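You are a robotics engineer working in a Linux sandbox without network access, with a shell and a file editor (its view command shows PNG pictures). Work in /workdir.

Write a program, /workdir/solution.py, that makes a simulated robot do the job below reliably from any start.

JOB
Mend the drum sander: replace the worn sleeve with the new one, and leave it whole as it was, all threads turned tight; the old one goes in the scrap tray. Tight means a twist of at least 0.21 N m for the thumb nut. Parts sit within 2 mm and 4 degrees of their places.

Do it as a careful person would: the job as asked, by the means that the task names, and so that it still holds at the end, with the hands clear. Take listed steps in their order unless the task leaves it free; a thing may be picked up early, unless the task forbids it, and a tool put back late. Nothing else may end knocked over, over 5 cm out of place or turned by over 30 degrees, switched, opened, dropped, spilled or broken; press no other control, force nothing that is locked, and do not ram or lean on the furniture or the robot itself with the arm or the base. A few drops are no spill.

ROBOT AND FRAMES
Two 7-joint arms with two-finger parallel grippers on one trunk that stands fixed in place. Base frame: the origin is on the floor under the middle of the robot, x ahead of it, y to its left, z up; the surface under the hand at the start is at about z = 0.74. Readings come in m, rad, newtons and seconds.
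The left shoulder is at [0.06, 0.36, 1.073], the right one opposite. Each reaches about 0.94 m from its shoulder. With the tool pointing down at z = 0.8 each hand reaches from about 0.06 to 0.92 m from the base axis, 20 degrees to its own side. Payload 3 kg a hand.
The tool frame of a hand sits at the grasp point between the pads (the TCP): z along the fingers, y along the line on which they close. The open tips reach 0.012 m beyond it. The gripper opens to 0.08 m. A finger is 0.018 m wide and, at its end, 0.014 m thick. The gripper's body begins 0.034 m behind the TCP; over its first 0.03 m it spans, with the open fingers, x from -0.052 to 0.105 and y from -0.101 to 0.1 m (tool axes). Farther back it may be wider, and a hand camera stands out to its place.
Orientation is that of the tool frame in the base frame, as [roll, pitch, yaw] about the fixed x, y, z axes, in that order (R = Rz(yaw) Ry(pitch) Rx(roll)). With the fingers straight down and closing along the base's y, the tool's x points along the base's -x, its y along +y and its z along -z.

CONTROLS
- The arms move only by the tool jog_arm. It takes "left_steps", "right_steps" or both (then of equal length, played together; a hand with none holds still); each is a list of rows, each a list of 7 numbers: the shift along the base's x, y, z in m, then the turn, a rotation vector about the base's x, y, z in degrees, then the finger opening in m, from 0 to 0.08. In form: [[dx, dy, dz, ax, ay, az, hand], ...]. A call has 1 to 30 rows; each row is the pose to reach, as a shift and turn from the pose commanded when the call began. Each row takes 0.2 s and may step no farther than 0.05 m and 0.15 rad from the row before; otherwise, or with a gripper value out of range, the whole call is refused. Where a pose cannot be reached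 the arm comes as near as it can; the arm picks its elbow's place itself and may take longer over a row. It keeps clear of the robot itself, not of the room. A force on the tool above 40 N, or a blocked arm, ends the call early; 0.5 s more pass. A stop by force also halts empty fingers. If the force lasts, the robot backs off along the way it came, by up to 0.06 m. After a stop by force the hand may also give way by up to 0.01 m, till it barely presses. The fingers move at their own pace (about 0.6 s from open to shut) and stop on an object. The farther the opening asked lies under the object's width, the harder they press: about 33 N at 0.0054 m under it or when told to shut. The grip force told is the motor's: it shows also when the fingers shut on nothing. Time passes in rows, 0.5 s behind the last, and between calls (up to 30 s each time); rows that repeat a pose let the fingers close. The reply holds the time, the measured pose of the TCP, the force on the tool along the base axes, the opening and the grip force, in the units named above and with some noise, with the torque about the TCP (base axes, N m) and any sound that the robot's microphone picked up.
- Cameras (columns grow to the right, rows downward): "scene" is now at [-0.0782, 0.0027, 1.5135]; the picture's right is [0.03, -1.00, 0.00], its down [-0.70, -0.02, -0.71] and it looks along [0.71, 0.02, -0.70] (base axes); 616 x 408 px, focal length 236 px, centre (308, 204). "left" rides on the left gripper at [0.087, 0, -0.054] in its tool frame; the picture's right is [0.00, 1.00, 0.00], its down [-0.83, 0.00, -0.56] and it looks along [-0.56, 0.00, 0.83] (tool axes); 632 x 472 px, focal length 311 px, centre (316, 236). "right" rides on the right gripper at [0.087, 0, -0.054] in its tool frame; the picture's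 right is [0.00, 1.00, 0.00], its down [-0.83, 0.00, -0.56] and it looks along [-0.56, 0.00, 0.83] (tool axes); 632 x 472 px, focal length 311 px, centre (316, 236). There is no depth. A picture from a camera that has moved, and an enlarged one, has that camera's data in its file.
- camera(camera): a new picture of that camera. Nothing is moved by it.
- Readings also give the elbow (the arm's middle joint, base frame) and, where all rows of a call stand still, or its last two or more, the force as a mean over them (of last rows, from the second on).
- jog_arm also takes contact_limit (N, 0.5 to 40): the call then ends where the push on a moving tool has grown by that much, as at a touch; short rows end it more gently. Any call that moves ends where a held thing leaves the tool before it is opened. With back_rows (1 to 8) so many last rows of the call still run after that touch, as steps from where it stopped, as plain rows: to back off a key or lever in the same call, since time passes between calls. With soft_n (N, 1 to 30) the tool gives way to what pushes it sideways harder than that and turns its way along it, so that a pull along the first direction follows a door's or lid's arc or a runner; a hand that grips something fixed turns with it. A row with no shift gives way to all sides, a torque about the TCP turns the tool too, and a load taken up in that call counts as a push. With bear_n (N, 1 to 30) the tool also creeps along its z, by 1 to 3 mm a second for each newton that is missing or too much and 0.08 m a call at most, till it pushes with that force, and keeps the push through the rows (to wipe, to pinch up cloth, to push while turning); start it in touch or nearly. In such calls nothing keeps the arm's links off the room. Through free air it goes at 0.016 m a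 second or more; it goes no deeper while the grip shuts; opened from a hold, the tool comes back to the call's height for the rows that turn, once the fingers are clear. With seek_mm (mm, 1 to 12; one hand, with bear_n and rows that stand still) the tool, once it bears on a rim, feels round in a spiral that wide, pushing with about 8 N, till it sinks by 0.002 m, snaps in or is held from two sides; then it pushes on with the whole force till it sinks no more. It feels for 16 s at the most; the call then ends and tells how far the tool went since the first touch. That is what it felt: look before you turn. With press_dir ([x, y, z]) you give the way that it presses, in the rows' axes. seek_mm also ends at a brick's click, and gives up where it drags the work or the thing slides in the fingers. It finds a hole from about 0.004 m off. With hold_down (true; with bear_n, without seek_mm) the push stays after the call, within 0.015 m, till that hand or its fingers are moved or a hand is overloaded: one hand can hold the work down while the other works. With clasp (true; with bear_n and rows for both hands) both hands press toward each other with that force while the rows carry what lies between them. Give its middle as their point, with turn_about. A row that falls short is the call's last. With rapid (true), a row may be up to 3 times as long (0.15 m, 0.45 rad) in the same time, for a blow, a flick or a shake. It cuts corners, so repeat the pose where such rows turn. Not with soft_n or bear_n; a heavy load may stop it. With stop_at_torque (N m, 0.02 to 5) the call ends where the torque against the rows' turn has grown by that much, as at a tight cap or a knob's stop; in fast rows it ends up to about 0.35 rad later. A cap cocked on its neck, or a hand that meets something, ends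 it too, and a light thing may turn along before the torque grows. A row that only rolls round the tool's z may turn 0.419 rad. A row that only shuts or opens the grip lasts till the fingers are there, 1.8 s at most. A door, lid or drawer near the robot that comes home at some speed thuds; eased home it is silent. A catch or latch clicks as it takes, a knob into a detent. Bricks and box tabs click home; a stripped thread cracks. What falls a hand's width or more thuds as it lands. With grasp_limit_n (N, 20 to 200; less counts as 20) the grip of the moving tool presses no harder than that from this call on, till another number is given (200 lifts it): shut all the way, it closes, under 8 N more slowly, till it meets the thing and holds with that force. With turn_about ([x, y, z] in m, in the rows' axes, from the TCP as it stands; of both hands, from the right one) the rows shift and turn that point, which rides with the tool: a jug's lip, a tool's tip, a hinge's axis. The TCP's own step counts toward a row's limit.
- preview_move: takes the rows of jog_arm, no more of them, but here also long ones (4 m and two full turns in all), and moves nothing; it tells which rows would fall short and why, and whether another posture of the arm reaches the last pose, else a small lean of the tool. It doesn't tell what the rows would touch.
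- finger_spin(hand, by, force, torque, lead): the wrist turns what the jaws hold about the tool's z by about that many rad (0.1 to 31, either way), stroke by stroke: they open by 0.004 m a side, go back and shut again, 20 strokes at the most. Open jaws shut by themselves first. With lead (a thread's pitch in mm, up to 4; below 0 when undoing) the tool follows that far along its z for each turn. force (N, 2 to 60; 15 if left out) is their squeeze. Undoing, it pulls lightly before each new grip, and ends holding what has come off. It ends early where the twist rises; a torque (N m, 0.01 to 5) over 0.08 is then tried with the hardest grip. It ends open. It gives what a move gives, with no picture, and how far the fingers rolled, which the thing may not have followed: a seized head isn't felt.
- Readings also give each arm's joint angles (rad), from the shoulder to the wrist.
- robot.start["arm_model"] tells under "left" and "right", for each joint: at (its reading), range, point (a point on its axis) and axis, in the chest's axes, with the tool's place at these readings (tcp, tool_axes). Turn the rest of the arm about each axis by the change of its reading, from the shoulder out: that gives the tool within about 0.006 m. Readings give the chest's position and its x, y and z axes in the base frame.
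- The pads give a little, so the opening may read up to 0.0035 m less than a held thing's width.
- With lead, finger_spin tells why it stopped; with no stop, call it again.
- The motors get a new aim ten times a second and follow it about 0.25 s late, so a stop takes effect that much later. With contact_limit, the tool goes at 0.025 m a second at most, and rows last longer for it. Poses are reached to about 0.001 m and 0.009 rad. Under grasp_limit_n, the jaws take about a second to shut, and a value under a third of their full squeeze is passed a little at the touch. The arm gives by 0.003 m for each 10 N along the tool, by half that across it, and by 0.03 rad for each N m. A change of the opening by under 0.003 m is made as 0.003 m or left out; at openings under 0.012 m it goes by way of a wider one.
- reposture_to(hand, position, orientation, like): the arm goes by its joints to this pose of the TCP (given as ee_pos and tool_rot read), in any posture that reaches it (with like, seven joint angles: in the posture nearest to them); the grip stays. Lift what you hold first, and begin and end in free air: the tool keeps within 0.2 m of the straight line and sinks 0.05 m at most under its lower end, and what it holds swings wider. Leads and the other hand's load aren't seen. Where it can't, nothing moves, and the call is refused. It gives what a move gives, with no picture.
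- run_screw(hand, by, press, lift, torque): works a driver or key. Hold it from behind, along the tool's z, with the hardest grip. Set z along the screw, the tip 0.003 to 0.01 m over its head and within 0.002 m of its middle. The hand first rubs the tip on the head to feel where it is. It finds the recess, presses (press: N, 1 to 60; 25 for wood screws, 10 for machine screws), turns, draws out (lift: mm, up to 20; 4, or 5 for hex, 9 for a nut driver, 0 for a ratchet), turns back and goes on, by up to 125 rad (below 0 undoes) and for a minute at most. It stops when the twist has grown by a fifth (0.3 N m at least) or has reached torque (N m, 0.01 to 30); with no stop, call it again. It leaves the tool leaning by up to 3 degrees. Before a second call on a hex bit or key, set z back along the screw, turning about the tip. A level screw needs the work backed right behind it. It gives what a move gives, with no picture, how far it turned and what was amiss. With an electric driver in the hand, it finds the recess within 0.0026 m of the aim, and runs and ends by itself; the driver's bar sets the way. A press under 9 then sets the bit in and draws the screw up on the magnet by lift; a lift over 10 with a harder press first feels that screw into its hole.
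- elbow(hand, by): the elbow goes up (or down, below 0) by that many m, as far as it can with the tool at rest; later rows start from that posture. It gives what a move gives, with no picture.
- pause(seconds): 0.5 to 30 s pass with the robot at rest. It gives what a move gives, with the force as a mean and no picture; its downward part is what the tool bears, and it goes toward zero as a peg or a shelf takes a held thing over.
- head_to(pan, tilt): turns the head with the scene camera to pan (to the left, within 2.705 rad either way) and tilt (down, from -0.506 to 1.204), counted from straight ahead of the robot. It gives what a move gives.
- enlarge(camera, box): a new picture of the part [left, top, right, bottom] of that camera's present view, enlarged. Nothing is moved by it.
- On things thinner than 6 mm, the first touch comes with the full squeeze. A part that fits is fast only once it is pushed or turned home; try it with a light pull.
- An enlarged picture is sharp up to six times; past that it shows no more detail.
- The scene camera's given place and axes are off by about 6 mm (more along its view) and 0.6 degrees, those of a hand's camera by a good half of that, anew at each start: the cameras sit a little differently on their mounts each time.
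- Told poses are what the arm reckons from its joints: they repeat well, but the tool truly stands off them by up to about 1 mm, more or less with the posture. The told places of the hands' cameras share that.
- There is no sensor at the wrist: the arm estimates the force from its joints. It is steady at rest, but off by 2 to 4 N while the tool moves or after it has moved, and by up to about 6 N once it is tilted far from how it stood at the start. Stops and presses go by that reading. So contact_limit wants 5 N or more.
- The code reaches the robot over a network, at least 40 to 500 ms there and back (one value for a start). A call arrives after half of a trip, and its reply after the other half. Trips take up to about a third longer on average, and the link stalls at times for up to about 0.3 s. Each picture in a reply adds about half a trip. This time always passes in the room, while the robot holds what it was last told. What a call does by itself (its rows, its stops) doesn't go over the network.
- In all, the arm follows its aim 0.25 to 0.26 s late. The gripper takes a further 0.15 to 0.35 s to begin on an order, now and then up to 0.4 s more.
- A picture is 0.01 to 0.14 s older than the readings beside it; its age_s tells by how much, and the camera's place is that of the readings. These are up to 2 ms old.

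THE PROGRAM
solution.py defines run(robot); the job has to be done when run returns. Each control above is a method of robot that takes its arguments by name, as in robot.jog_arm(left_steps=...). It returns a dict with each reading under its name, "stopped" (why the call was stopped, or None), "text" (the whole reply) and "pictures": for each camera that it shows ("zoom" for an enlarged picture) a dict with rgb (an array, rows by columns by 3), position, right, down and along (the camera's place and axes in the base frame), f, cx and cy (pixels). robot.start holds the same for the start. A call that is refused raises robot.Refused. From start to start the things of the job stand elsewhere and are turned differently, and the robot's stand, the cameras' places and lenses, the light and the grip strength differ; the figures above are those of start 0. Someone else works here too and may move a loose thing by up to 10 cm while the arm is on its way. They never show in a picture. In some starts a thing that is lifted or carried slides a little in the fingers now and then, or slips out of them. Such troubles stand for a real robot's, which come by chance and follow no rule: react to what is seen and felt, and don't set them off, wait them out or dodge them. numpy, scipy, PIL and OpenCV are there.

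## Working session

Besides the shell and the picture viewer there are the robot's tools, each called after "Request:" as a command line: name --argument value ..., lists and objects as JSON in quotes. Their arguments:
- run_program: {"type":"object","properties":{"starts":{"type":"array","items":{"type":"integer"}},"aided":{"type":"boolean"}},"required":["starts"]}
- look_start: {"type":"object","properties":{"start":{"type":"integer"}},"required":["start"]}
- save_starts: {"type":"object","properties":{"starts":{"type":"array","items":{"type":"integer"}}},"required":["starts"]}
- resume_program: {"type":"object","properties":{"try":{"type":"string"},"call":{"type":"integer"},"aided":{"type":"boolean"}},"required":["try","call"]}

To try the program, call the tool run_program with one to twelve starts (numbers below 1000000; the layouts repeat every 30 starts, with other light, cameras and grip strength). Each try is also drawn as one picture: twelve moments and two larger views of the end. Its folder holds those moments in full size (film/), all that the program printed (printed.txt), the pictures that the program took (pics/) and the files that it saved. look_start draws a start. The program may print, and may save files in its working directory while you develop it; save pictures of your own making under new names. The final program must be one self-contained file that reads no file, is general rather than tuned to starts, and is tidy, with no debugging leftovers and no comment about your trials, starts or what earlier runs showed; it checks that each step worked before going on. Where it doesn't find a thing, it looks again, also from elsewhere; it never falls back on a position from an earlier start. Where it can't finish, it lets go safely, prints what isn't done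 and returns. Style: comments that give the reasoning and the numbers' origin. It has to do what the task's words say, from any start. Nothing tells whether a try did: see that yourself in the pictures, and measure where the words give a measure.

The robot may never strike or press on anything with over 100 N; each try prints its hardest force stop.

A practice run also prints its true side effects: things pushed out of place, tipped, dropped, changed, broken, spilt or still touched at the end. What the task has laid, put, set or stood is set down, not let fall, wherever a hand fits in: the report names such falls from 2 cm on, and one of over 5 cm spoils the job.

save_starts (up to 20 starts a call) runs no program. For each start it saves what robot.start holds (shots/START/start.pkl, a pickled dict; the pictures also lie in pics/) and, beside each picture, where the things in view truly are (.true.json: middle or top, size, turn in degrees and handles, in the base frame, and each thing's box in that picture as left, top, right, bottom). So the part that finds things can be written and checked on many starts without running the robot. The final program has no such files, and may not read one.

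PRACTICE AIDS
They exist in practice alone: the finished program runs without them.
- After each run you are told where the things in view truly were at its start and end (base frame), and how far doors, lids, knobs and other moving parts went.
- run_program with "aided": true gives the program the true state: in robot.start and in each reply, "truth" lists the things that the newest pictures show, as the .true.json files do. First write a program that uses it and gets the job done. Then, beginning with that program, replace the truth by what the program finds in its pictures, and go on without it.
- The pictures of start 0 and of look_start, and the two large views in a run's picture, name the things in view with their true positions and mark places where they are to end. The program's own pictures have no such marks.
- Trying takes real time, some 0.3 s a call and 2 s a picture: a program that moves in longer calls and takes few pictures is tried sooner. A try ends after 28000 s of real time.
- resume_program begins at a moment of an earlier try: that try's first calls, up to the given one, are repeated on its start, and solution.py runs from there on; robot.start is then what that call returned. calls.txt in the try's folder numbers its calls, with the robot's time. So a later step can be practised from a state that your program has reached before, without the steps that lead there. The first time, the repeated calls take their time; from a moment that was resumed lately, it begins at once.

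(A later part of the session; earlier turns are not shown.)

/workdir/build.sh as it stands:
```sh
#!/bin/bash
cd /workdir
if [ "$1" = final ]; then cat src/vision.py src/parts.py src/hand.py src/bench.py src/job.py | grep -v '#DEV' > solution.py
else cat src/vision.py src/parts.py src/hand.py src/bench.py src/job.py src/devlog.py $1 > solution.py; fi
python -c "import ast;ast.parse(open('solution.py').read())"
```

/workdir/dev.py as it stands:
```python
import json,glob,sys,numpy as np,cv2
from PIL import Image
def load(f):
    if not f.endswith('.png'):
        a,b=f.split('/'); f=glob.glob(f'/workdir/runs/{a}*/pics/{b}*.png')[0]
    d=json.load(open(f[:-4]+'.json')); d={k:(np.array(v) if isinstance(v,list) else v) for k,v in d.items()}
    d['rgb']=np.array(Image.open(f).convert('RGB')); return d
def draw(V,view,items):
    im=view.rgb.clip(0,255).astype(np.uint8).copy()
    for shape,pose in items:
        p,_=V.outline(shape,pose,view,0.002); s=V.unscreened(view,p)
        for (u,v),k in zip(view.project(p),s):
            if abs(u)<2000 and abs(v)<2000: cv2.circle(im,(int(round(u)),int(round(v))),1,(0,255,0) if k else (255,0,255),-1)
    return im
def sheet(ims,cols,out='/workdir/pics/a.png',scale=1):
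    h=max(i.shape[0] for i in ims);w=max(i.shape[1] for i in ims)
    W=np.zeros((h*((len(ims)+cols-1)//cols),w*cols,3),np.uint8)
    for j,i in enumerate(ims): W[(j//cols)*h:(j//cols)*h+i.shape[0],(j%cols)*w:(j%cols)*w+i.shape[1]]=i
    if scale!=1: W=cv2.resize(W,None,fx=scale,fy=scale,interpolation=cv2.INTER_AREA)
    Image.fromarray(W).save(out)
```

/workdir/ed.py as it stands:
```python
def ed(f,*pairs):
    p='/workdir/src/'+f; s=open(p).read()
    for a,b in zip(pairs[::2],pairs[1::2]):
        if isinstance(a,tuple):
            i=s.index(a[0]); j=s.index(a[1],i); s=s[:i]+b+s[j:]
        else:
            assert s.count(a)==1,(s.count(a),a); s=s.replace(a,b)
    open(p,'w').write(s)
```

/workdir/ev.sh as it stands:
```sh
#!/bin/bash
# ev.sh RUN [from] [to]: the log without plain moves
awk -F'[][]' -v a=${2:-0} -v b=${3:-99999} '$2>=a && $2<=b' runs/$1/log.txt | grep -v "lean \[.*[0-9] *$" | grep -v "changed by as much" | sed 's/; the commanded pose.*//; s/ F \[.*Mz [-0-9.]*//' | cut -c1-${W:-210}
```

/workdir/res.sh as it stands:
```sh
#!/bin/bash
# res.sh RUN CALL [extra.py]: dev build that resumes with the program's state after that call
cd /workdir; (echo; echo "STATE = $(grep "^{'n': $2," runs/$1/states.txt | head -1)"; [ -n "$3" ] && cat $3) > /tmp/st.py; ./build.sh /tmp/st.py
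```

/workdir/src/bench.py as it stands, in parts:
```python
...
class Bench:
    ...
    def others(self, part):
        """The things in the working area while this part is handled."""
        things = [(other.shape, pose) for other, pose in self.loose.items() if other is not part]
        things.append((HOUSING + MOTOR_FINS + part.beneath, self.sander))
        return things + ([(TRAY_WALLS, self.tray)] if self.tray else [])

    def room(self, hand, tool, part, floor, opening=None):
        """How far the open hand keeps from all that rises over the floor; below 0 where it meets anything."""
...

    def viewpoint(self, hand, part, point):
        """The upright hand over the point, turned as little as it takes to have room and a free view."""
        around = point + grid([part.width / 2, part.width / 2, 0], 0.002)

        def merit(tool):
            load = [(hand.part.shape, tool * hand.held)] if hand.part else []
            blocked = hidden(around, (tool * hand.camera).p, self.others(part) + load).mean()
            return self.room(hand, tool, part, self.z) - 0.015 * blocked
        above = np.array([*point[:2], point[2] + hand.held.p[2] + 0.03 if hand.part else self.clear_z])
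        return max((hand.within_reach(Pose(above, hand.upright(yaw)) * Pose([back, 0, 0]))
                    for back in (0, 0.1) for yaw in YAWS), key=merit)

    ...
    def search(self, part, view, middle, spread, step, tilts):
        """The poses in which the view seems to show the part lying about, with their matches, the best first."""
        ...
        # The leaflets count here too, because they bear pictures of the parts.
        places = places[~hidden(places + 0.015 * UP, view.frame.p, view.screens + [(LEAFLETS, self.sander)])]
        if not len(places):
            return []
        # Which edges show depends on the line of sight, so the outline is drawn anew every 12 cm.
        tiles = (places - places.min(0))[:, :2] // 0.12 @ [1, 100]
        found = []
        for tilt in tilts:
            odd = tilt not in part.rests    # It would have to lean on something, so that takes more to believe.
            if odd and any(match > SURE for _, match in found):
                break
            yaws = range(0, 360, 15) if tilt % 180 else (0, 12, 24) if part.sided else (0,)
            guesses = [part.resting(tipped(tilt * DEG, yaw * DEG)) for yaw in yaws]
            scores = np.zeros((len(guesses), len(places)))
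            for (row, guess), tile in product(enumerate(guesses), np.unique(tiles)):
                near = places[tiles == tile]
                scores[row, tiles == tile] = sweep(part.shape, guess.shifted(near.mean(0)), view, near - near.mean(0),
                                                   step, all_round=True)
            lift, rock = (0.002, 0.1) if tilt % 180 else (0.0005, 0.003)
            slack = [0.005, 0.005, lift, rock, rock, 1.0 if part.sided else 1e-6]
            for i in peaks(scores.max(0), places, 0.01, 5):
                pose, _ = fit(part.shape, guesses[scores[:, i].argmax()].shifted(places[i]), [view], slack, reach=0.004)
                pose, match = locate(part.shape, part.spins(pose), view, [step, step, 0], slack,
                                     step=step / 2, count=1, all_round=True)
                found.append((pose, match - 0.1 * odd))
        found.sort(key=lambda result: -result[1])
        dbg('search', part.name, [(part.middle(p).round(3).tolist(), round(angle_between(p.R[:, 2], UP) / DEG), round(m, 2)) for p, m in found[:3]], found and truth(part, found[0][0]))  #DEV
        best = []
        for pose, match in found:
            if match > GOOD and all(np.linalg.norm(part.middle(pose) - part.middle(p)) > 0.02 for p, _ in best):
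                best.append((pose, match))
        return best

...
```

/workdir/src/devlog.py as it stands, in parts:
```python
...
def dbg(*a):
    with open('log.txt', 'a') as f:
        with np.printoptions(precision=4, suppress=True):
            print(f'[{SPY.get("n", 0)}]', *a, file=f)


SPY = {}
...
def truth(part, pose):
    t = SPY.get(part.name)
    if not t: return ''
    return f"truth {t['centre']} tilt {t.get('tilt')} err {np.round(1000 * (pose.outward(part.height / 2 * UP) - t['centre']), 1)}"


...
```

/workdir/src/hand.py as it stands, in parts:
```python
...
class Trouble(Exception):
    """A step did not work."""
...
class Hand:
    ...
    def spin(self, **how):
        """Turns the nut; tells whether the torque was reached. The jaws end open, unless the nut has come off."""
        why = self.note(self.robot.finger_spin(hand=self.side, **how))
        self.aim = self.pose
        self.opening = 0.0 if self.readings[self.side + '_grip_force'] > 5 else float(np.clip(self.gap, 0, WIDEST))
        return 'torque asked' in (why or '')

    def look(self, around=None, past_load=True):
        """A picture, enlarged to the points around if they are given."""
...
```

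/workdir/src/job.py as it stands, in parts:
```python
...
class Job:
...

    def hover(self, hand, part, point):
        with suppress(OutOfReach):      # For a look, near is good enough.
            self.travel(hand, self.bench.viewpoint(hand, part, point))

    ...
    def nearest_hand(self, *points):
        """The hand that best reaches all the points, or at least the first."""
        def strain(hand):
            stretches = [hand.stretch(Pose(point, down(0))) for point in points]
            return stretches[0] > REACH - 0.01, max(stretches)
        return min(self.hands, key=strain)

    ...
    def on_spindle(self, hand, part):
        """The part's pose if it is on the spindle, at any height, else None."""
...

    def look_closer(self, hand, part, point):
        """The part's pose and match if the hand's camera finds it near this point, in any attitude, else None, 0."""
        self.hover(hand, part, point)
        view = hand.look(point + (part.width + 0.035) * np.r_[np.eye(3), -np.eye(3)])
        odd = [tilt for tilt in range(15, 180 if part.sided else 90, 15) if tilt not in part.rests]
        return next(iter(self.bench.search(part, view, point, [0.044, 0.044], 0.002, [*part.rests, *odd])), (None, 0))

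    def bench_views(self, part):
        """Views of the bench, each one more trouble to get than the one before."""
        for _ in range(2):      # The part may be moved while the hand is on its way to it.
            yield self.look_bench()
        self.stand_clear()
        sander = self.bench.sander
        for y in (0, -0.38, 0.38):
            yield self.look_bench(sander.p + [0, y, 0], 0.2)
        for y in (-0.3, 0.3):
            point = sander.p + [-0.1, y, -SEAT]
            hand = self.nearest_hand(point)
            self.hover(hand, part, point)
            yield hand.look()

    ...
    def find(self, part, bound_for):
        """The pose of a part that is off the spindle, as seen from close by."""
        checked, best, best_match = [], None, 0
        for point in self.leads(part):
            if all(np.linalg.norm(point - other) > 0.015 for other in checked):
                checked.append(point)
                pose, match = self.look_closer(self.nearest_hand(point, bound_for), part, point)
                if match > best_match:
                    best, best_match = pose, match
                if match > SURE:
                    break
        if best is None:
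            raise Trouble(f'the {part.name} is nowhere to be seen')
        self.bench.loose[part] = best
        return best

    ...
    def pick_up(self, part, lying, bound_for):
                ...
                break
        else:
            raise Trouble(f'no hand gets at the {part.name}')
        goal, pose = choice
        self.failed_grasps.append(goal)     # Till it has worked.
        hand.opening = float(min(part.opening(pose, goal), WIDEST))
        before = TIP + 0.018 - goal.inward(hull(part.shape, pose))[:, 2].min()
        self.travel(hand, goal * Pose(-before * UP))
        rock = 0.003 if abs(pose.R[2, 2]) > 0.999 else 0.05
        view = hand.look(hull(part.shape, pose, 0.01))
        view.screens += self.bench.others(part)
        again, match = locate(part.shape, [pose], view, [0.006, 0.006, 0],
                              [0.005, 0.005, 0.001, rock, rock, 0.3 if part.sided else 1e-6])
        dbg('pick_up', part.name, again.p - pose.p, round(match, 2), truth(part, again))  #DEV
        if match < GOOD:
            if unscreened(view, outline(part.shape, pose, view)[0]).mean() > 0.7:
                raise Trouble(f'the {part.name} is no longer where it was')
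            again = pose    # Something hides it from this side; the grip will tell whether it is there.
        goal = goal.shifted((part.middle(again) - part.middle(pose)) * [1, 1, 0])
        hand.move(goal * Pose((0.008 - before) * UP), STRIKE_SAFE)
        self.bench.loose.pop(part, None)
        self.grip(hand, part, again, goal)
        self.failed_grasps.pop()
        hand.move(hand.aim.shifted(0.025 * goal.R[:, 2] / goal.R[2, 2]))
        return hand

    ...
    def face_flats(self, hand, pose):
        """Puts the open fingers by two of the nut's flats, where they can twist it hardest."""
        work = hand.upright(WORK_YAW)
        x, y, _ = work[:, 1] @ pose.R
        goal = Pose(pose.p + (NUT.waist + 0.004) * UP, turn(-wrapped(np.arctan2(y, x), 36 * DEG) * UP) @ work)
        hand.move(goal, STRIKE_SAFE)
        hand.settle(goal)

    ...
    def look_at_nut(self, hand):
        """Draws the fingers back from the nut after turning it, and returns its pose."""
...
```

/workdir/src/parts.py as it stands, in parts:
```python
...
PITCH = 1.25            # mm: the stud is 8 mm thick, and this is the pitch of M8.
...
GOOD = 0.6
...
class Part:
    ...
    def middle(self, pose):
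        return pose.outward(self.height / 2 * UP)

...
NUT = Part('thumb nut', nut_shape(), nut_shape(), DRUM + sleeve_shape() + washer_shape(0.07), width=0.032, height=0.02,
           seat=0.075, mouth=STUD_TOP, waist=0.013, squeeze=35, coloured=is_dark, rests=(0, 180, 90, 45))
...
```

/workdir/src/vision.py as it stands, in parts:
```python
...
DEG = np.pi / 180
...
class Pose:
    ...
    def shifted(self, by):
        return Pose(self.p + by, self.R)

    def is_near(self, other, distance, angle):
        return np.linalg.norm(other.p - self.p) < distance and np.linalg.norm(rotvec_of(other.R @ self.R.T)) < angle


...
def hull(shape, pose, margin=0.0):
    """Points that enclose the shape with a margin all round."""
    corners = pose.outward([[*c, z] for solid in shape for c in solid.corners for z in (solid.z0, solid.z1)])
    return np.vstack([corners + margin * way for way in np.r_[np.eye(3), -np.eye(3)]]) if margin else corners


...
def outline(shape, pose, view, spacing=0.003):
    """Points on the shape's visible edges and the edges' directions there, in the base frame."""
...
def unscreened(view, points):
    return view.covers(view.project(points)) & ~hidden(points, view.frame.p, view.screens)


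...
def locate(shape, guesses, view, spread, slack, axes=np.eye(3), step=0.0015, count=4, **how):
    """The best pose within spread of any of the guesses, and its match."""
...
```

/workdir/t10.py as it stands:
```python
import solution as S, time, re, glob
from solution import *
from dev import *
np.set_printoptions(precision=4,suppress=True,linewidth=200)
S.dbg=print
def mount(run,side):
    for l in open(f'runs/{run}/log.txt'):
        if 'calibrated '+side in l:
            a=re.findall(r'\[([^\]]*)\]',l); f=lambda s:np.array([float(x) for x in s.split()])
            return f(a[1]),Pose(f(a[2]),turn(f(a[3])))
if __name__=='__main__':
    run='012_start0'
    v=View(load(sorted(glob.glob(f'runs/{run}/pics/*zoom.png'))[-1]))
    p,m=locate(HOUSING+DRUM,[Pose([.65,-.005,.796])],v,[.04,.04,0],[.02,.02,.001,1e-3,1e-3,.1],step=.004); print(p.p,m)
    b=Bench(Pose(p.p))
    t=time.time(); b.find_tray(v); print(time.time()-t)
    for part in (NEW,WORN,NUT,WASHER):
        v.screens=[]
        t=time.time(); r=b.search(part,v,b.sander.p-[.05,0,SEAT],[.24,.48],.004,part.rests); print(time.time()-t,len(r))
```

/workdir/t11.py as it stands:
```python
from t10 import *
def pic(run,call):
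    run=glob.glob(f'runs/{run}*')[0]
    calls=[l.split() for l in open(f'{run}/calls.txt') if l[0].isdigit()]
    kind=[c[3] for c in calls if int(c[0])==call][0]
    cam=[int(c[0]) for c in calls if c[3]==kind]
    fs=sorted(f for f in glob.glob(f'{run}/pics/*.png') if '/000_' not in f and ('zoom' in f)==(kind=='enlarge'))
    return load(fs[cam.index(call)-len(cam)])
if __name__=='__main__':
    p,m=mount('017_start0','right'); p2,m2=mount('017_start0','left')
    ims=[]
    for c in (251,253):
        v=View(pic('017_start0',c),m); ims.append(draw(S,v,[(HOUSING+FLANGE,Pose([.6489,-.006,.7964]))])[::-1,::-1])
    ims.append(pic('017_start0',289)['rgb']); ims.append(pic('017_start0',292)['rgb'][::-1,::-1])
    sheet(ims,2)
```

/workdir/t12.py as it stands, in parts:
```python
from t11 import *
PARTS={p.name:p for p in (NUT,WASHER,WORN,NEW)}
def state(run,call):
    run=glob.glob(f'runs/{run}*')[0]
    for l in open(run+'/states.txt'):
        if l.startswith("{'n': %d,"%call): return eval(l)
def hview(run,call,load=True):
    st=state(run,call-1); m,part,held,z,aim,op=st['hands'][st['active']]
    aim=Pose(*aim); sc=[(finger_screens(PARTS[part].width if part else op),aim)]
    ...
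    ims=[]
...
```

```bash
cd /workdir && cat > x_tq.py <<'E'
def prelude(job, steps):
    hand = job.nearest_hand(job.bench.sander.p)
    pose = job.on_spindle(hand, NUT)
    def yaw():
        return SPY[NUT.name]['yaw']
    def seq(tqs):
        nonlocal pose
        out = [yaw()]
        for tq in tqs:
            job.face_flats(hand, pose); why = hand.spin(by=3.2, force=20, lead=PITCH, torque=tq); pose = job.look_at_nut(hand)
            out.append((tq, 'T' if why else '-', yaw()))
        print(out)
    for tqs in ((0.07, 0.15, 0.21, 0.3), (0.35, 0.35), (0.35, 0.35), (0.35, 0.35, 0.35, 0.4, 0.4, 0.45, 0.45)):
        job.face_flats(hand, pose); hand.spin(by=-2.0, force=60, lead=-PITCH); pose = job.look_at_nut(hand)
        seq(tqs)
    return []
E
./res.sh 037_start120 238 x_tq.py
```

```text
(no output)
```

Request:
resume_program --try "runs/037_start120" --call 238 --aided true

```text
start 120: the program ran to its end; ended at 1262 s after 127 calls; force stops 0; side effects: none; picture: runs/038_start120/film.png
truly, at the start (base frame, m): new sleeve middle [0.597, -0.259, 0.775], turned 171.0 degrees; clamp washer middle [0.65, -0.005, 0.868], turned -90.0 degrees; thumb nut middle [0.65, -0.005, 0.881], turned -90.0 degrees; worn sleeve middle [0.65, -0.005, 0.831], turned -90.0 degrees; scrap tray top [0.62, 0.265, 0.744], turned -90.0 degrees; scrap tray middle [0.62, 0.265, 0.755], turned -90.0 degrees; sander leaflet middle [0.84, 0.393, 0.873], turned -92.0 degrees; drum sander middle [0.677, -0.005, 0.813], turned -90.0 degrees; mailer leaflet middle [0.833, -0.395, 0.873], turned 90.0 degrees
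truly, at the end (base frame, m): new sleeve middle [0.648, -0.005, 0.831], turned 172.0 degrees; clamp washer middle [0.648, -0.004, 0.868], turned -33.0 degrees; thumb nut middle [0.648, -0.005, 0.881], turned -160.0 degrees; worn sleeve middle [0.621, 0.265, 0.779], turned -45.0 degrees; scrap tray top [0.62, 0.265, 0.744], turned -90.0 degrees; drum sander middle [0.675, -0.005, 0.813], turned -91.0 degrees; white mailer tuck flap middle [0.847, 0.025, 0.741], turned to -0.0 degrees (shut 90.0, open 0.0); scrap tray middle [0.62, 0.265, 0.755], turned -90.0 degrees; white mailer lid middle [0.928, 0.025, 0.741], turned to -0.0 degrees (shut 90.0, open 0.0); white mailer left lid wing middle [0.926, -0.077, 0.741], turned to 0.0 degrees (shut 90.0, open 0.0); white mailer right lid wing middle [0.926, 0.128, 0.741], turned to 0.0 degrees (shut 90.0, open 0.0); white mailer back wall middle [1.012, 0.025, 0.741], turned to -0.0 degrees (shut 90.0, open 0.0); white mailer left back ear middle [1.014, -0.089, 0.741], turned to 0.0 degrees (shut 90.0, open 0.0); white mailer right back ear middle [1.014, 0.14, 0.741], turned to 0.0 degrees (shut 90.0, open 0.0); mailer leaflet middle [0.833, -0.395, 0.873], turned 90.0 degrees; sander leaflet middle [0.84, 0.393, 0.873], turned -92.0 degrees
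truly, parts that move: white mailer tuck flap turns from 90 (shut) to 0 (open) degrees: -0 at the start, -0 to -0 on the way, -0 at the end; white mailer lid turns from 90 (shut) to 0 (open) degrees: -0 at the start, -0 to -0 on the way, -0 at the end; white mailer left lid wing turns from 90 (shut) to 0 (open) degrees: 0 at the start, 0 to 0 on the way, 0 at the end; white mailer right lid wing turns from 90 (shut) to 0 (open) degrees: 0 at the start, 0 to 0 on the way, 0 at the end; white mailer back wall turns from 90 (shut) to 0 (open) degrees: -0 at the start, -0 to -0 on the way, -0 at the end; white mailer left back ear turns from 90 (shut) to 0 (open) degrees: 0 at the start, 0 to 0 on the way, 0 at the end; white mailer right back ear turns from 90 (shut) to 0 (open) degrees: 0 at the start, 0 to 0 on the way, 0 at the end
[11.0, (0.07, 'T', -33.0), (0.15, 'T', -50.0), (0.21, 'T', -70.0), (0.3, 'T', -89.0)]
[26.0, (0.35, 'T', -104.0), (0.35, 'T', -111.0)]
[5.0, (0.35, 'T', -110.0), (0.35, 'T', -115.0)]
[3.0, (0.35, 'T', -109.0), (0.35, 'T', -114.0), (0.35, 'T', -118.0), (0.4, 'T', -123.0), (0.4, 'T', -128.0), (0.45, '-', -152.0), (0.45, 'T', -160.0)]
Done: the new sleeve is on, the thumb nut is tight, and the worn sleeve is in the scrap tray.
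```

```bash
cd /workdir && W=190 ./ev.sh 037_start127 108 135; cat x_drop.py
```

```text
[109] on_spindle worn sleeve [-0.0003 -0.0001  0.0005] [ 0.0056 -0.0268] 0.9
[118] see_load worn sleeve [-0.001  -0.0003  0.0613] [0.2658 0.321 ] 0.91 truth [0.7, -0.105, 0.929] tilt 0 err [0.7 0.  0.8]
[121] tray [0.6695 0.165  0.7406] 0.0007869290350185149 0.88
[125] see_load worn sleeve [-0.001  -0.0003  0.0614] [0.2133 0.3547] 0.95 truth [0.668, 0.165, 0.807] tilt 10 err [0.6 0.4 0.8]
[131] search worn sleeve [([0.674, 0.168, 0.78], 0, 0.97), ([0.649, 0.123, 0.768], 88, 0.53), ([0.657, 0.13, 0.769], 87, 0.46)] truth [0.674, 0.168, 0.779] tilt 0 err [0.4 0.4 1.2]
[132] tray [0.6711 0.1655 0.7395] -0.007702152922828886 0.86
[132] STEP put on the new sleeve
[134] search new sleeve [([0.575, -0.368, 0.776], 0, 0.98), ([0.583, -0.364, 0.776], 0, 0.29), ([0.571, -0.375, 0.776], 0, 0.28)] truth [0.574, -0.368, 0.775] tilt 0 err [ 0.7 -0.3  1.3]
CLEAR = True
def prelude(job, steps):
    part = PART; rng = np.random.default_rng(SEED)
    s = job.bench.sander.p; got = {}
    def step(): got['h'] = job.fetch(part, s)
    for i in range(COUNT):
        n0 = SPY['n']
        ok = False
        for _ in range(2):
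            try: step(); ok = True; break
            except (Trouble, job.robot.Refused) as e:
                dbg('TROUBLE', e)
                try: job.let_go()
                except (Trouble, job.robot.Refused) as e: dbg('TROUBLE2', e)
        dbg('RESULT', ok, SPY['n'] - n0)
        if not ok: return []
        hand = got['h']
        goal, pose = job.first_in_reach(hand, job.bench.landings(hand, job.bench.bare_places(job.open_view, s, [hand])))
        job.travel(hand, goal.shifted(0.025 * UP))
        end = job.work_pose(hand, STUD_TOP + hand.held.p[2] + 0.03)
        way = job.bench.low_way(hand, hand.way(end, 0.012))
        if i < 1: dbg('WAY', [tuple(int(v) for v in 1000 * (p.p - s)) for p in way], job.bench.passes_leaflets(hand, way))
        k = rng.integers(6, len(way) - 5)
        if k > 20: hand.follow(way[:k - 10]); way = way[k - 10:]; k = 10
        tip = turn(np.r_[rng.normal(0, 0.05, 2), 0].clip(-.07, .07))
        way = way[:k + 1] + [Pose(p.p, tip @ way[k].R) for p in way[k + 1:k + 3]]
        rows = hand.rows(way)
        for r in rows[hand.side + '_steps'][k:]: r[6] = part.width + SPARE
        hand.note(job.robot.jog_arm(**rows)); hand.aim = hand.pose; hand.part = None; hand.opening = part.width + SPARE
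        job.robot.pause(seconds=4); job.let_go(); job.look_bench(); t = SPY[part.name]
        dbg('DROP', (goal.p - s)[:2].round(3), 'at', (way[-2].p - s).round(3), '->', (t['centre'] - s).round(3), t['tilt'])
    return []
```

```bash
cd /workdir && grep STEP runs/037_start122/log.txt | tr '\n' ' '; N=$(grep "STEP put on the washer" runs/037_start122/log.txt | sed 's/\[\([0-9]*\)\].*/\1/'); (echo "PART=WASHER; SEED=11; COUNT=12"; cat x_drop.py) > /tmp/x.py; ./res.sh 037_start122 $N /tmp/x.py; echo $N
```

```text
[3] STEP find the sander [41] STEP take off the thumb nut [80] STEP take off the washer [103] STEP put the worn sleeve in the scrap tray [130] STEP put on the new sleeve [157] STEP put on the washer [184] STEP screw the thumb nut tight [239] STEP take the hands clear 157
```

Request:
resume_program --try "runs/037_start122" --call 157 --aided true

```text
start 122: the program ran to its end; ended at 1151 s after 284 calls; force stops 0; side effects: none; picture: runs/039_start122/film.png
truly, at the start (base frame, m): new sleeve middle [0.569, -0.201, 0.775], turned -37.0 degrees; clamp washer middle [0.7, 0.045, 0.868], turned -90.0 degrees; thumb nut middle [0.7, 0.045, 0.881], turned -90.0 degrees; worn sleeve middle [0.7, 0.045, 0.831], turned -90.0 degrees; scrap tray top [0.67, 0.315, 0.744], turned -90.0 degrees; scrap tray middle [0.67, 0.315, 0.755], turned -90.0 degrees; drum sander middle [0.727, 0.045, 0.813], turned -90.0 degrees
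truly, at the end (base frame, m): new sleeve middle [0.7, 0.045, 0.831], turned -44.0 degrees; clamp washer middle [0.694, -0.001, 0.797], turned 160.0 degrees; thumb nut middle [0.575, 0.2, 0.75], turned -135.0 degrees; worn sleeve middle [0.67, 0.316, 0.779], turned -60.0 degrees; drum sander middle [0.727, 0.045, 0.813], turned -90.0 degrees; white mailer tuck flap middle [0.897, 0.075, 0.741], turned to -0.0 degrees (shut 90.0, open 0.0); white mailer left lid wing middle [0.976, -0.028, 0.741], turned to 0.0 degrees (shut 90.0, open 0.0); white mailer lid middle [0.978, 0.075, 0.741], turned to -0.0 degrees (shut 90.0, open 0.0); scrap tray middle [0.67, 0.315, 0.755], turned -90.0 degrees; mailer leaflet middle [0.883, -0.345, 0.873], turned 90.0 degrees; white mailer right lid wing middle [0.976, 0.178, 0.741], turned to 0.0 degrees (shut 90.0, open 0.0)
truly, parts that move: white mailer tuck flap turns from 90 (shut) to 0 (open) degrees: -0 at the start, -0 to -0 on the way, -0 at the end; white mailer lid turns from 90 (shut) to 0 (open) degrees: -0 at the start, -0 to -0 on the way, -0 at the end; white mailer left lid wing turns from 90 (shut) to 0 (open) degrees: 0 at the start, 0 to 0 on the way, 0 at the end; white mailer right lid wing turns from 90 (shut) to 0 (open) degrees: 0 at the start, 0 to 0 on the way, 0 at the end; white mailer back wall turns from 90 (shut) to 0 (open) degrees: -0 at the start, -0 to -0 on the way, -0 at the end; white mailer left back ear turns from 90 (shut) to 0 (open) degrees: 0 at the start, 0 to 0 on the way, 0 at the end; white mailer right back ear turns from 90 (shut) to 0 (open) degrees: 0 at the start, 0 to 0 on the way, 0 at the end; white mailer left outer wall turns from 90 (shut) to 0 (open) degrees: 0 at the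 start, 0 to 0 on the way, 0 at the end
Done: the new sleeve is on, the thumb nut is tight, and the worn sleeve is in the scrap tray.
```

```bash
cd /workdir && grep -E "RESULT|DROP|TROUBLE" runs/039_start122/log.txt | cut -c1-170
```

```text
[179] RESULT True 14
[185] DROP [-0.055 -0.2  ] at [-0.043 -0.155  0.023] -> [-0.041 -0.158 -0.054] 0
[201] RESULT True 16
[207] DROP [-0.03  -0.165] at [-0.024 -0.13   0.022] -> [-0.025 -0.138 -0.054] 0
[222] RESULT True 15
[228] DROP [-0.031 -0.169] at [-0.016 -0.085  0.054] -> [-0.016 -0.086 -0.002] 0
[244] RESULT True 16
[251] DROP [-0.055 -0.201] at [-0.008 -0.028  0.117] -> [-0.007 -0.048 -0.002] 0
[331] RESULT True 80
[338] DROP [-0.03  -0.165] at [-0.007 -0.036  0.117] -> [-0.006 -0.046  0.001] 6
[387] TROUBLE the clamp washer is nowhere to be seen
[440] TROUBLE the clamp washer is no longer where it was
[441] RESULT False 103
```

```bash
cd /workdir && W=200 ./ev.sh 039_start122 251 331 | grep -v "preview" | cut -c1-200 | head -24; echo; W=200 ./ev.sh 039_start122 338 441 | grep -E "truth|TROUBLE" | sed 's/), (.*\] truth/ truth/' | cut -c1-170 | awk 'NR<8 || /0\.[6-9][0-9]* truth|pick_up|TROUBLE/'
```

```text
[251] DROP [-0.055 -0.201] at [-0.008 -0.028  0.117] -> [-0.007 -0.048 -0.002] 0
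[252] search clamp washer [([0.694, -0.003, 0.795], 0, 0.78), ([0.564, 0.189, 0.743], 0, 0.56), ([0.7, 0.046, 0.869], 0, 0.53)] truth [0.693, -0.003, 0.794] tilt 0 err [1.1 0.2 0.9]
[254] search clamp washer [([0.693, -0.003, 0.795], 0, 0.71), ([0.693, -0.003, 0.8], 16, 0.48), ([0.697, 0.042, 0.874], 14, 0.4)] truth [0.693, -0.003, 0.794] tilt 0 err [-0.2 -0.2  1.1]
[255] search clamp washer [([0.694, -0.003, 0.795], 0, 0.8), ([0.7, 0.046, 0.869], 0, 0.65), ([0.892, 0.127, 0.743], 0, 0.55)] truth [0.693, -0.003, 0.794] tilt 0 err [0.9 0.3 0.9]
[257] search clamp washer [([0.695, -0.001, 0.801], 12, 0.38), ([0.721, 0.051, 0.888], 57, 0.35), ([0.719, 0.05, 0.884], 47, 0.35)] truth [0.693, -0.003, 0.794] tilt 0 err [2.2 2.2 6.8]
[259] search clamp washer [([0.694, -0.003, 0.795], 0, 0.91), ([0.654, 0.05, 0.795], 0, 0.47), ([0.653, 0.049, 0.795], 0, 0.47)] truth [0.693, -0.003, 0.794] tilt 0 err [1.  0.  0.9]
[260] search clamp washer [([0.799, -0.112, 0.743], 0, 0.45), ([0.856, -0.113, 0.743], 0, 0.44), ([0.643, -0.535, 0.743], 0, 0.32)] truth [0.693, -0.003, 0.794] tilt 0 err [ 105.7 -109.1  -51.1]
[261] search clamp washer [([0.691, 0.412, 0.743], 0, 0.33), ([0.478, 0.627, 0.743], 0, 0.3), ([0.713, 0.41, 0.743], 0, 0.24)] truth [0.693, -0.003, 0.794] tilt 0 err [ -1.8 415.  -51.1]
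[263] search clamp washer [([0.899, 0.016, 0.743], 0, 0.42), ([0.764, -0.034, 0.795], 0, 0.4), ([0.899, -0.029, 0.743], 0, 0.37)] truth [0.693, -0.003, 0.794] tilt 0 err [206.1  19.1 -51.1]
[266] search clamp washer [([0.716, 0.211, 0.743], 0, 0.3), ([0.649, 0.414, 0.743], 0, 0.29), ([0.716, 0.198, 0.743], 0, 0.27)] truth [0.693, -0.003, 0.794] tilt 0 err [ 22.9 214.  -51.1]
[268] search clamp washer [([0.619, 0.029, 0.763], 73, 0.23), ([0.641, -0.007, 0.795], 0, 0.18), ([0.614, 0.047, 0.763], 75, 0.18)] truth [0.693, -0.003, 0.794] tilt 0 err [-74.2  31.8 -30.7]
[270] search clamp washer [([0.642, -0.037, 0.795], 0, 0.3), ([0.659, -0.048, 0.763], 76, 0.27), ([0.643, -0.028, 0.795], 0, 0.25)] truth [0.693, -0.003, 0.794] tilt 0 err [-50.6 -33.5   0.9]
[275] search clamp washer [([0.699, -0.054, 0.763], 75, 0.33), ([0.699, -0.055, 0.762], 61, 0.27), ([0.748, -0.05, 0.763], 75, 0.26)] truth [0.693, -0.003, 0.794] tilt 0 err [  6.  -51.3 -30.8]
[279] search clamp washer [([0.786, -0.002, 0.762], 59, 0.18), ([0.834, -0.027, 0.743], 0, 0.17), ([0.793, -0.021, 0.758], 45, 0.15)] truth [0.693, -0.003, 0.794] tilt 0 err [ 93.4   0.9 -32.4]
[284] search clamp washer [([0.708, 0.046, 0.879], 27, 0.33), ([0.711, 0.064, 0.888], 59, 0.29), ([0.705, 0.045, 0.875], 15, 0.28)] truth [0.693, -0.003, 0.794] tilt 0 err [14.7 49.3 85.5]
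[286] search clamp washer [([0.641, 0.118, 0.795], 0, 0.24), ([0.614, 0.072, 0.763], 75, 0.23), ([0.614, 0.091, 0.763], 75, 0.23)] truth [0.693, -0.003, 0.794] tilt 0 err [-51.6 120.7   0.9]
[288] search clamp washer [([0.694, 0.15, 0.762], 62, 0.39), ([0.666, 0.143, 0.763], 76, 0.37), ([0.649, 0.143, 0.763], 75, 0.32)] truth [0.693, -0.003, 0.794] tilt 0 err [  1.1 152.6 -32.4]
[290] search clamp washer [([0.695, 0.148, 0.764], 74, 0.3), ([0.704, 0.149, 0.763], 75, 0.27), ([0.71, 0.141, 0.763], 74, 0.26)] truth [0.693, -0.003, 0.794] tilt 0 err [  1.7 151.2 -30.4]
[294] search clamp washer [([0.756, 0.126, 0.813], 65, 0.54), ([0.844, 0.1, 0.763], 72, 0.24), ([0.841, 0.125, 0.743], 0, 0.2)] truth [0.693, -0.003, 0.794] tilt 0 err [ 63.  129.3  19.3]
[298] search clamp washer [([0.7, 0.045, 0.869], 0, 0.41), ([0.702, 0.051, 0.884], 46, 0.39), ([0.766, 0.05, 0.815], 75, 0.33)] truth [0.693, -0.003, 0.794] tilt 0 err [ 7.4 47.5 74.8]
[303] pick_up clamp washer [-0.0002 -0.0005 -0.0002] 0.83 truth [0.693, -0.003, 0.794] tilt 0 err [-0.4 -0.7  0.9]
[309] see_load clamp washer [0.0104 0.0008 0.0127] [-37.2353   0.0505] 0.83 truth [0.685, -0.023, 0.82] tilt 0 err [-1.4 -1.6 -0.1]
[312] see_load clamp washer [0.0091 0.     0.0134] [-37.1289  -0.0496] 0.96 truth [0.656, -0.134, 0.777] tilt 10 err [ 0.3 -0.8 -0.1]
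[318] search clamp washer [([0.656, -0.134, 0.743], 0, 0.86), ([0.645, -0.179, 0.743], 0, 0.19), ([0.645, -0.09, 0.743], 0, 0.19)] truth [0.656, -0.134, 0.742] tilt 0 err [ 0.5 -0.3  1.3]

[339] search clamp washer [([0.699, 0.0, 0.795], 0, 0.76 truth [0.694, -0.001, 0.797] tilt 6 err [ 4.7  1.2 -2.2]
[342] search clamp washer [([0.695, -0.001, 0.795], 0, 0.59 truth [0.694, -0.001, 0.797] tilt 6 err [ 0.9 -0.2 -2.1]
[343] search clamp washer [([0.698, 0.0, 0.795], 0, 0.78 truth [0.694, -0.001, 0.797] tilt 6 err [ 4.3  1.2 -2.1]
[345] search clamp washer [([0.695, 0.045, 0.869], 0, 0.7 truth [0.694, -0.001, 0.797] tilt 6 err [ 1.1 45.8 71.9]
[347] search clamp washer [([0.702, 0.048, 0.869], 0, 0.35 truth [0.694, -0.001, 0.797] tilt 6 err [ 8.5 49.4 71.9]
[348] search clamp washer [([0.883, -0.113, 0.743], 0, 0.45 truth [0.694, -0.001, 0.797] tilt 6 err [ 188.9 -111.8  -54.1]
[349] search clamp washer [([0.652, 0.483, 0.743], 0, 0.35 truth [0.694, -0.001, 0.797] tilt 6 err [-41.5 484.5 -54.1]
[352] search clamp washer [([0.694, 0.033, 0.869], 0, 0.64 truth [0.694, -0.001, 0.797] tilt 6 err [-0.4 33.7 71.9]
[387] TROUBLE the clamp washer is nowhere to be seen
[388] search clamp washer [([0.698, 0.0, 0.795], 0, 0.77 truth [0.694, -0.001, 0.797] tilt 6 err [ 4.3  1.3 -2.1]
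[390] search clamp washer [([0.695, -0.001, 0.795], 0, 0.61 truth [0.694, -0.001, 0.797] tilt 6 err [ 0.8 -0.1 -2.1]
[391] search clamp washer [([0.698, 0.0, 0.795], 0, 0.77 truth [0.694, -0.001, 0.797] tilt 6 err [ 4.3  1.4 -2.1]
[393] search clamp washer [([0.695, 0.045, 0.869], 0, 0.68 truth [0.694, -0.001, 0.797] tilt 6 err [ 1.1 45.8 71.9]
[440] pick_up clamp washer [ 0.0025 -0.0015  0.0001] 0.3 truth [0.694, -0.001, 0.797] tilt 6 err [ 3.3 -1.6 -1.9]
[440] TROUBLE the clamp washer is no longer where it was
```

```bash
cd /workdir && cat t17.py; ls runs/039_start122/pics | grep -c png; ls runs/039_start122/pics | grep -E "^(34[0-3]|25[3-5]|44[01])" 
```

```text
from t12 import *
import sys
S.dbg=lambda *a:None
def bench_of(st):
    b=Bench(Pose(*st['sander'])); b.tray=st['tray'] and Pose(*st['tray']); b.loose={PARTS[k]:Pose(*v) for k,v in st['loose'].items()}; return b
def close_looks(run):
    R=glob.glob(f'runs/{run}*')[0]; prev=''
    for l in open(R+'/log.txt'):
        if ' search ' in l and 'travel' in prev and int(prev[1:prev.index(']')])==int(l[1:l.index(']')])-1:
            n=int(l[1:l.index(']')]); name=re.search(r'search (\w+ \w+)',l)[1]
            best=re.search(r'\(\[([^\]]*)\], (\d+), ([\d.]+)',l); err=re.search(r'err \[([^\]]*)\]',l)
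            if best: yield n,PARTS[name],np.array(eval(best[1])),float(best[3]),err and np.linalg.norm([float(x) for x in err[1].split()])
        prev=l
if __name__=='__main__':
  for run in sys.argv[1:]:
    for n,part,p,m,err in close_looks(run):
        try: v,g,st=hview(run,n)
        except Exception as e: continue
        if v.frame.p[2]>1.3: continue
        b=bench_of(st); S.GOOD=0.3
        odd = [tilt for tilt in range(15, 180 if part.sided else 90, 15) if tilt not in part.rests]
        r=b.search(part,v,p,[.01,.01],.002,[*part.rests,*odd])
        if r:
            fit(part.shape,r[0][0],[v],[1e-6]*6)
            print(run+('w' if v.f<400 else 'z'),n,part.name,'TRUE' if err and err<5 else 'false',m,round(angle_between(r[0][0].R[:,2],UP)/DEG),np.round(S.LAST,2))
90
343_zoom.json
343_zoom.png
```

```bash
cd /workdir && ls runs/039_start122/pics | grep png | tr '\n' ' '; sed -n 1,40p t12.py
```

```text
182_zoom.png 184_left.png 185_right.png 186_scene.png 187_zoom.png 190_zoom.png 192_zoom.png 196_zoom.png 205_zoom.png 211_zoom.png 212_zoom.png 216_zoom.png 220_zoom.png 228_zoom.png 234_zoom.png 235_zoom.png 238_zoom.png 244_zoom.png 250_zoom.png 257_zoom.png 258_zoom.png 261_zoom.png 265_zoom.png 273_zoom.png 281_zoom.png 282_zoom.png 284_zoom.png 285_zoom.png 287_zoom.png 290_zoom.png 291_zoom.png 292_zoom.png 294_right.png 297_left.png 299_zoom.png 301_zoom.png 307_zoom.png 311_zoom.png 316_zoom.png 318_zoom.png 321_zoom.png 323_zoom.png 327_zoom.png 331_zoom.png 337_zoom.png 343_zoom.png 346_zoom.png 352_zoom.png 358_zoom.png 366_zoom.png 373_zoom.png 374_zoom.png 377_zoom.png 378_zoom.png 380_zoom.png 383_zoom.png 384_zoom.png 385_zoom.png 388_right.png 391_left.png 393_zoom.png 395_zoom.png 401_zoom.png 405_zoom.png 410_zoom.png 412_zoom.png 414_zoom.png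 416_zoom.png 421_zoom.png 425_zoom.png 426_zoom.png 428_zoom.png 429_zoom.png 431_zoom.png 433_zoom.png 434_zoom.png 435_zoom.png 439_right.png 442_left.png 444_zoom.png 446_zoom.png 451_zoom.png 455_zoom.png 461_zoom.png 463_zoom.png 465_zoom.png 467_zoom.png 471_zoom.png 475_zoom.png 481_zoom.png from t11 import *
PARTS={p.name:p for p in (NUT,WASHER,WORN,NEW)}
def state(run,call):
    run=glob.glob(f'runs/{run}*')[0]
    for l in open(run+'/states.txt'):
        if l.startswith("{'n': %d,"%call): return eval(l)
def hview(run,call,load=True):
    st=state(run,call-1); m,part,held,z,aim,op=st['hands'][st['active']]
    aim=Pose(*aim); sc=[(finger_screens(PARTS[part].width if part else op),aim)]
    if part and load: sc.append((PARTS[part].shape,aim*Pose(*held)))
    return View(pic(run,call),Pose(*m),sc),Pose([*st['sander'][0][:2],z or .796]),st
if __name__=='__main__':
    ims=[]
    for run,c in (('018_start3',206),('018_start4',257)):
        v,g,st=hview(run,c)
        p,m=locate(NUT.beneath,[g],v,[.008,.008,0],[0.005, 0.005, 1e-4, 1e-3, 1e-3, 1e-6], step=0.001); print(p.p-g.p,m)
        ims.append(draw(S,v,[(NUT.beneath,p)])[::-1,::-1])
    sheet(ims,2)
```

```bash
cd /workdir && grep -A12 "def pic" t11.py dev.py | head -20; python - <<'E'
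from t17 import *
ims=[]
for n in (341,342,254,440):
    try:
        v,g,st=hview('039_start122',n); ims.append(v.rgb.astype(np.uint8))
    except Exception as e: print(n,e)
sheet(ims,2)
E
```

```text
t11.py:def pic(run,call):
t11.py-    run=glob.glob(f'runs/{run}*')[0]
t11.py-    calls=[l.split() for l in open(f'{run}/calls.txt') if l[0].isdigit()]
t11.py-    kind=[c[3] for c in calls if int(c[0])==call][0]
t11.py-    cam=[int(c[0]) for c in calls if c[3]==kind]
t11.py-    fs=sorted(f for f in glob.glob(f'{run}/pics/*.png') if '/000_' not in f and ('zoom' in f)==(kind=='enlarge'))
t11.py-    return load(fs[cam.index(call)-len(cam)])
t11.py-if __name__=='__main__':
t11.py-    p,m=mount('017_start0','right'); p2,m2=mount('017_start0','left')
t11.py-    ims=[]
t11.py-    for c in (251,253):
t11.py-        v=View(pic('017_start0',c),m); ims.append(draw(S,v,[(HOUSING+FLANGE,Pose([.6489,-.006,.7964]))])[::-1,::-1])
t11.py-    ims.append(pic('017_start0',289)['rgb']); ims.append(pic('017_start0',292)['rgb'][::-1,::-1])
341 list index out of range
```

View /workdir/pics/a.png

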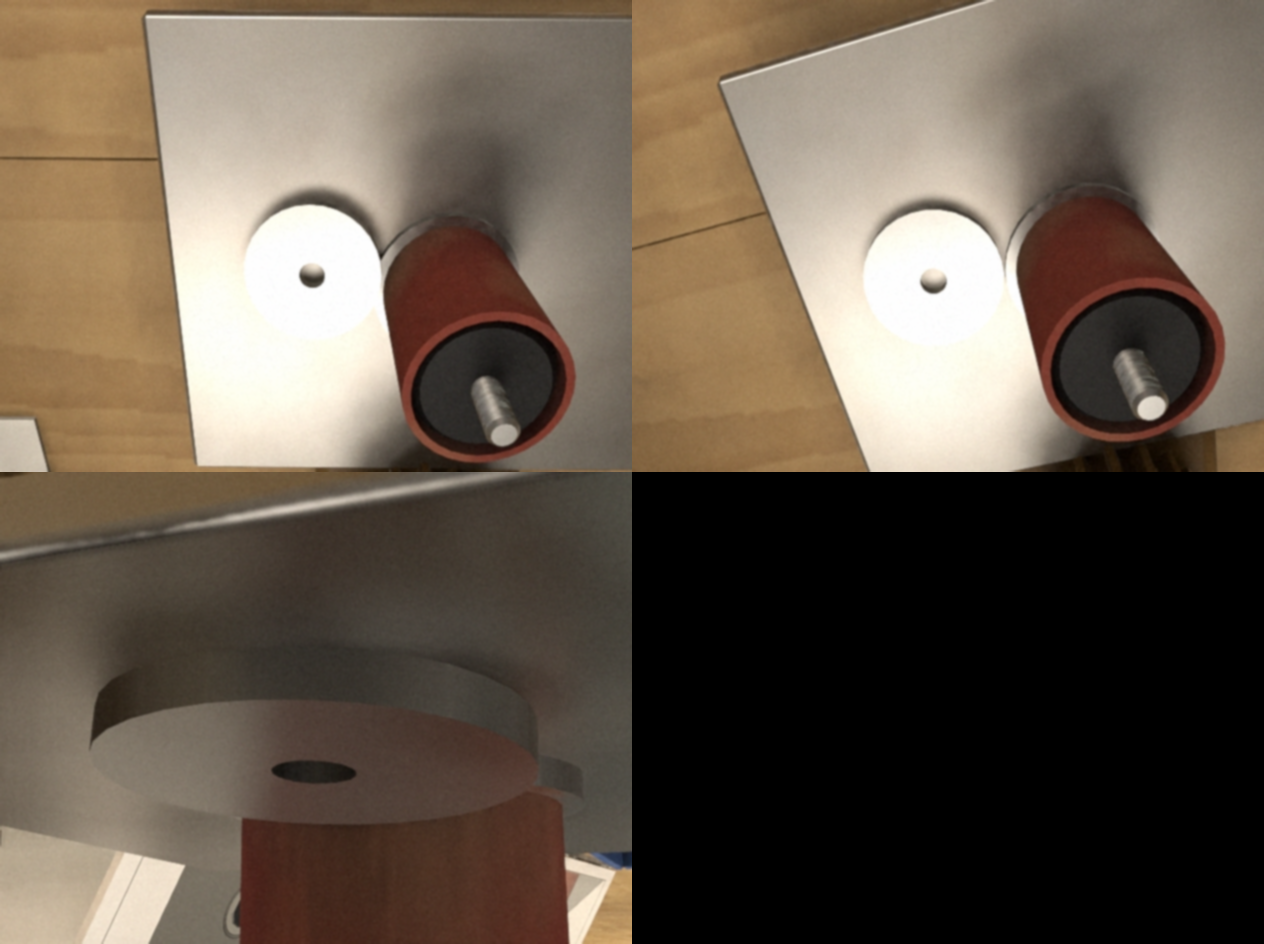

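```bash
cd /workdir && python - <<'E'
from ed import ed
ed('bench.py',
'''            odd = tilt not in part.rests    # It would have to lean on something, so that takes more to believe.
            if odd and any(''',
'''            # At any other tilt than those of rest it would have to lean on something, which takes more to believe.
            doubt = min(0.1, *(abs(tilt - rest) / 150 for rest in part.rests))
            if doubt and any(''',
'match - 0.1 * odd', 'match - doubt',
'''    def viewpoint(self, hand, part, point):
        """The upright hand over the point, turned as little as it takes to have room and a free view."""''',
'''    def viewpoint(self, hand, part, point, used):
        """The upright hand over the point, turned so that it has room, a free view, and not one of those used."""''',
'''            return self.room(hand, tool, part, self.z) - 0.015 * blocked
''', '''            stale = any(tool.is_near(other, 0.15, 70 * DEG) for other in used)
            return self.room(hand, tool, part, self.z) - 0.015 * max(blocked, 0.5 * stale)
''')
ed('job.py',
'def hover(self, hand, part, point):', 'def hover(self, hand, part, point, used=()):',
'self.bench.viewpoint(hand, part, point))', 'self.bench.viewpoint(hand, part, point, used))',
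'def look_closer(self, hand, part, point):', 'def look_closer(self, hand, part, point, used=()):',
'''        self.hover(hand, part, point)
        view = hand.look(point''', '''        self.hover(hand, part, point, used)
        view = hand.look(point''',
('        odd = [tilt for tilt', '\n    def bench_views'),
'''        # With one edge on the flange a part tilts by 5 degrees.
        tilts = dict.fromkeys([*part.rests, 5, *range(15, 180 if part.sided else 90, 15)])
        return next(iter(self.bench.search(part, view, point, [0.044, 0.044], 0.002, tilts)), (None, 0))
''',
('            if all(np.linalg.norm(point - other) > 0.015 for other in checked):', '                if match > best_match'),
'''            used = [tool for other, tool in checked if np.linalg.norm(point - other) < 0.015]
            if len(used) < 2:       # Glare on the steel table can hide a part from one side.
                hand = self.nearest_hand(point, bound_for)
                pose, match = self.look_closer(hand, part, point, used)
                checked.append((point, hand.aim))
''',
('        rock = 0.003 if abs(pose.R[2, 2])', '        goal = goal.shifted((part.middle(again)'),
'''        view = hand.look(hull(part.shape, pose, 0.01))
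        view.screens += self.bench.others(part)
        for lift, rock in ((0.0, 0.003), (0.003, 0.1)):
            again, match = locate(part.shape, [pose], view, [0.006, 0.006, lift],
                                  [0.005, 0.005, 0.001, rock, rock, 0.3 if part.sided else 1e-6])
            dbg('pick_up', part.name, again.p - pose.p, round(match, 2), truth(part, again))  #DEV
            if match > GOOD:
                break
        else:
            if unscreened(view, outline(part.shape, pose, view)[0]).mean() > 0.7:
                raise Trouble(f'the {part.name} is no longer where it was')
            again = pose    # Something hides it from this side; the grip will tell whether it is there.
''')
E
(echo "PART=WASHER; SEED=12; COUNT=12"; cat x_drop.py) > /tmp/x.py; ./res.sh 039_start122 338 /tmp/x.py
```

```text
(no output)
```

Request:
resume_program --try "runs/039_start122" --call 338 --aided true

```text
start 122: the program ran to its end; ended at 1558 s after 404 calls; force stops 0; side effects: none; picture: runs/040_start122/film.png
truly, at the start (base frame, m): new sleeve middle [0.569, -0.201, 0.775], turned -37.0 degrees; clamp washer middle [0.7, 0.045, 0.868], turned -90.0 degrees; thumb nut middle [0.7, 0.045, 0.881], turned -90.0 degrees; worn sleeve middle [0.7, 0.045, 0.831], turned -90.0 degrees; scrap tray top [0.67, 0.315, 0.744], turned -90.0 degrees; scrap tray middle [0.67, 0.315, 0.755], turned -90.0 degrees; drum sander middle [0.727, 0.045, 0.813], turned -90.0 degrees
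truly, at the end (base frame, m): new sleeve middle [0.7, 0.046, 0.831], turned -45.0 degrees; clamp washer middle [0.69, -0.005, 0.794], turned 114.0 degrees; thumb nut middle [0.575, 0.2, 0.75], turned -135.0 degrees; worn sleeve middle [0.67, 0.316, 0.779], turned -60.0 degrees; scrap tray top [0.67, 0.315, 0.744], turned -90.0 degrees; drum sander middle [0.727, 0.045, 0.813], turned -90.0 degrees; white mailer tuck flap middle [0.897, 0.075, 0.741], turned to -0.0 degrees (shut 90.0, open 0.0); white mailer left lid wing middle [0.976, -0.028, 0.741], turned to 0.0 degrees (shut 90.0, open 0.0); scrap tray middle [0.67, 0.315, 0.755], turned -90.0 degrees; white mailer lid middle [0.978, 0.075, 0.741], turned to -0.0 degrees (shut 90.0, open 0.0); white mailer right lid wing middle [0.976, 0.178, 0.741], turned to 0.0 degrees (shut 90.0, open 0.0); white mailer back wall middle [1.062, 0.075, 0.741], turned to -0.0 degrees (shut 90.0, open 0.0); white mailer left back ear middle [1.064, -0.039, 0.741], turned to 0.0 degrees (shut 90.0, open 0.0); mailer leaflet middle [0.883, -0.345, 0.873], turned 90.0 degrees
truly, parts that move: white mailer tuck flap turns from 90 (shut) to 0 (open) degrees: -0 at the start, -0 to -0 on the way, -0 at the end; white mailer lid turns from 90 (shut) to 0 (open) degrees: -0 at the start, -0 to -0 on the way, -0 at the end; white mailer left lid wing turns from 90 (shut) to 0 (open) degrees: 0 at the start, 0 to 0 on the way, 0 at the end; white mailer right lid wing turns from 90 (shut) to 0 (open) degrees: 0 at the start, 0 to 0 on the way, 0 at the end; white mailer back wall turns from 90 (shut) to 0 (open) degrees: -0 at the start, -0 to -0 on the way, -0 at the end; white mailer left back ear turns from 90 (shut) to 0 (open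) degrees: 0 at the start, 0 to 0 on the way, 0 at the end; white mailer right back ear turns from 90 (shut) to 0 (open) degrees: 0 at the start, 0 to 0 on the way, 0 at the end; white mailer left outer wall turns from 90 (shut) to 0 (open) degrees: 0 at the start, 0 to 0 on the way, 0 at the end
Done: the new sleeve is on, the thumb nut is tight, and the worn sleeve is in the scrap tray.
```

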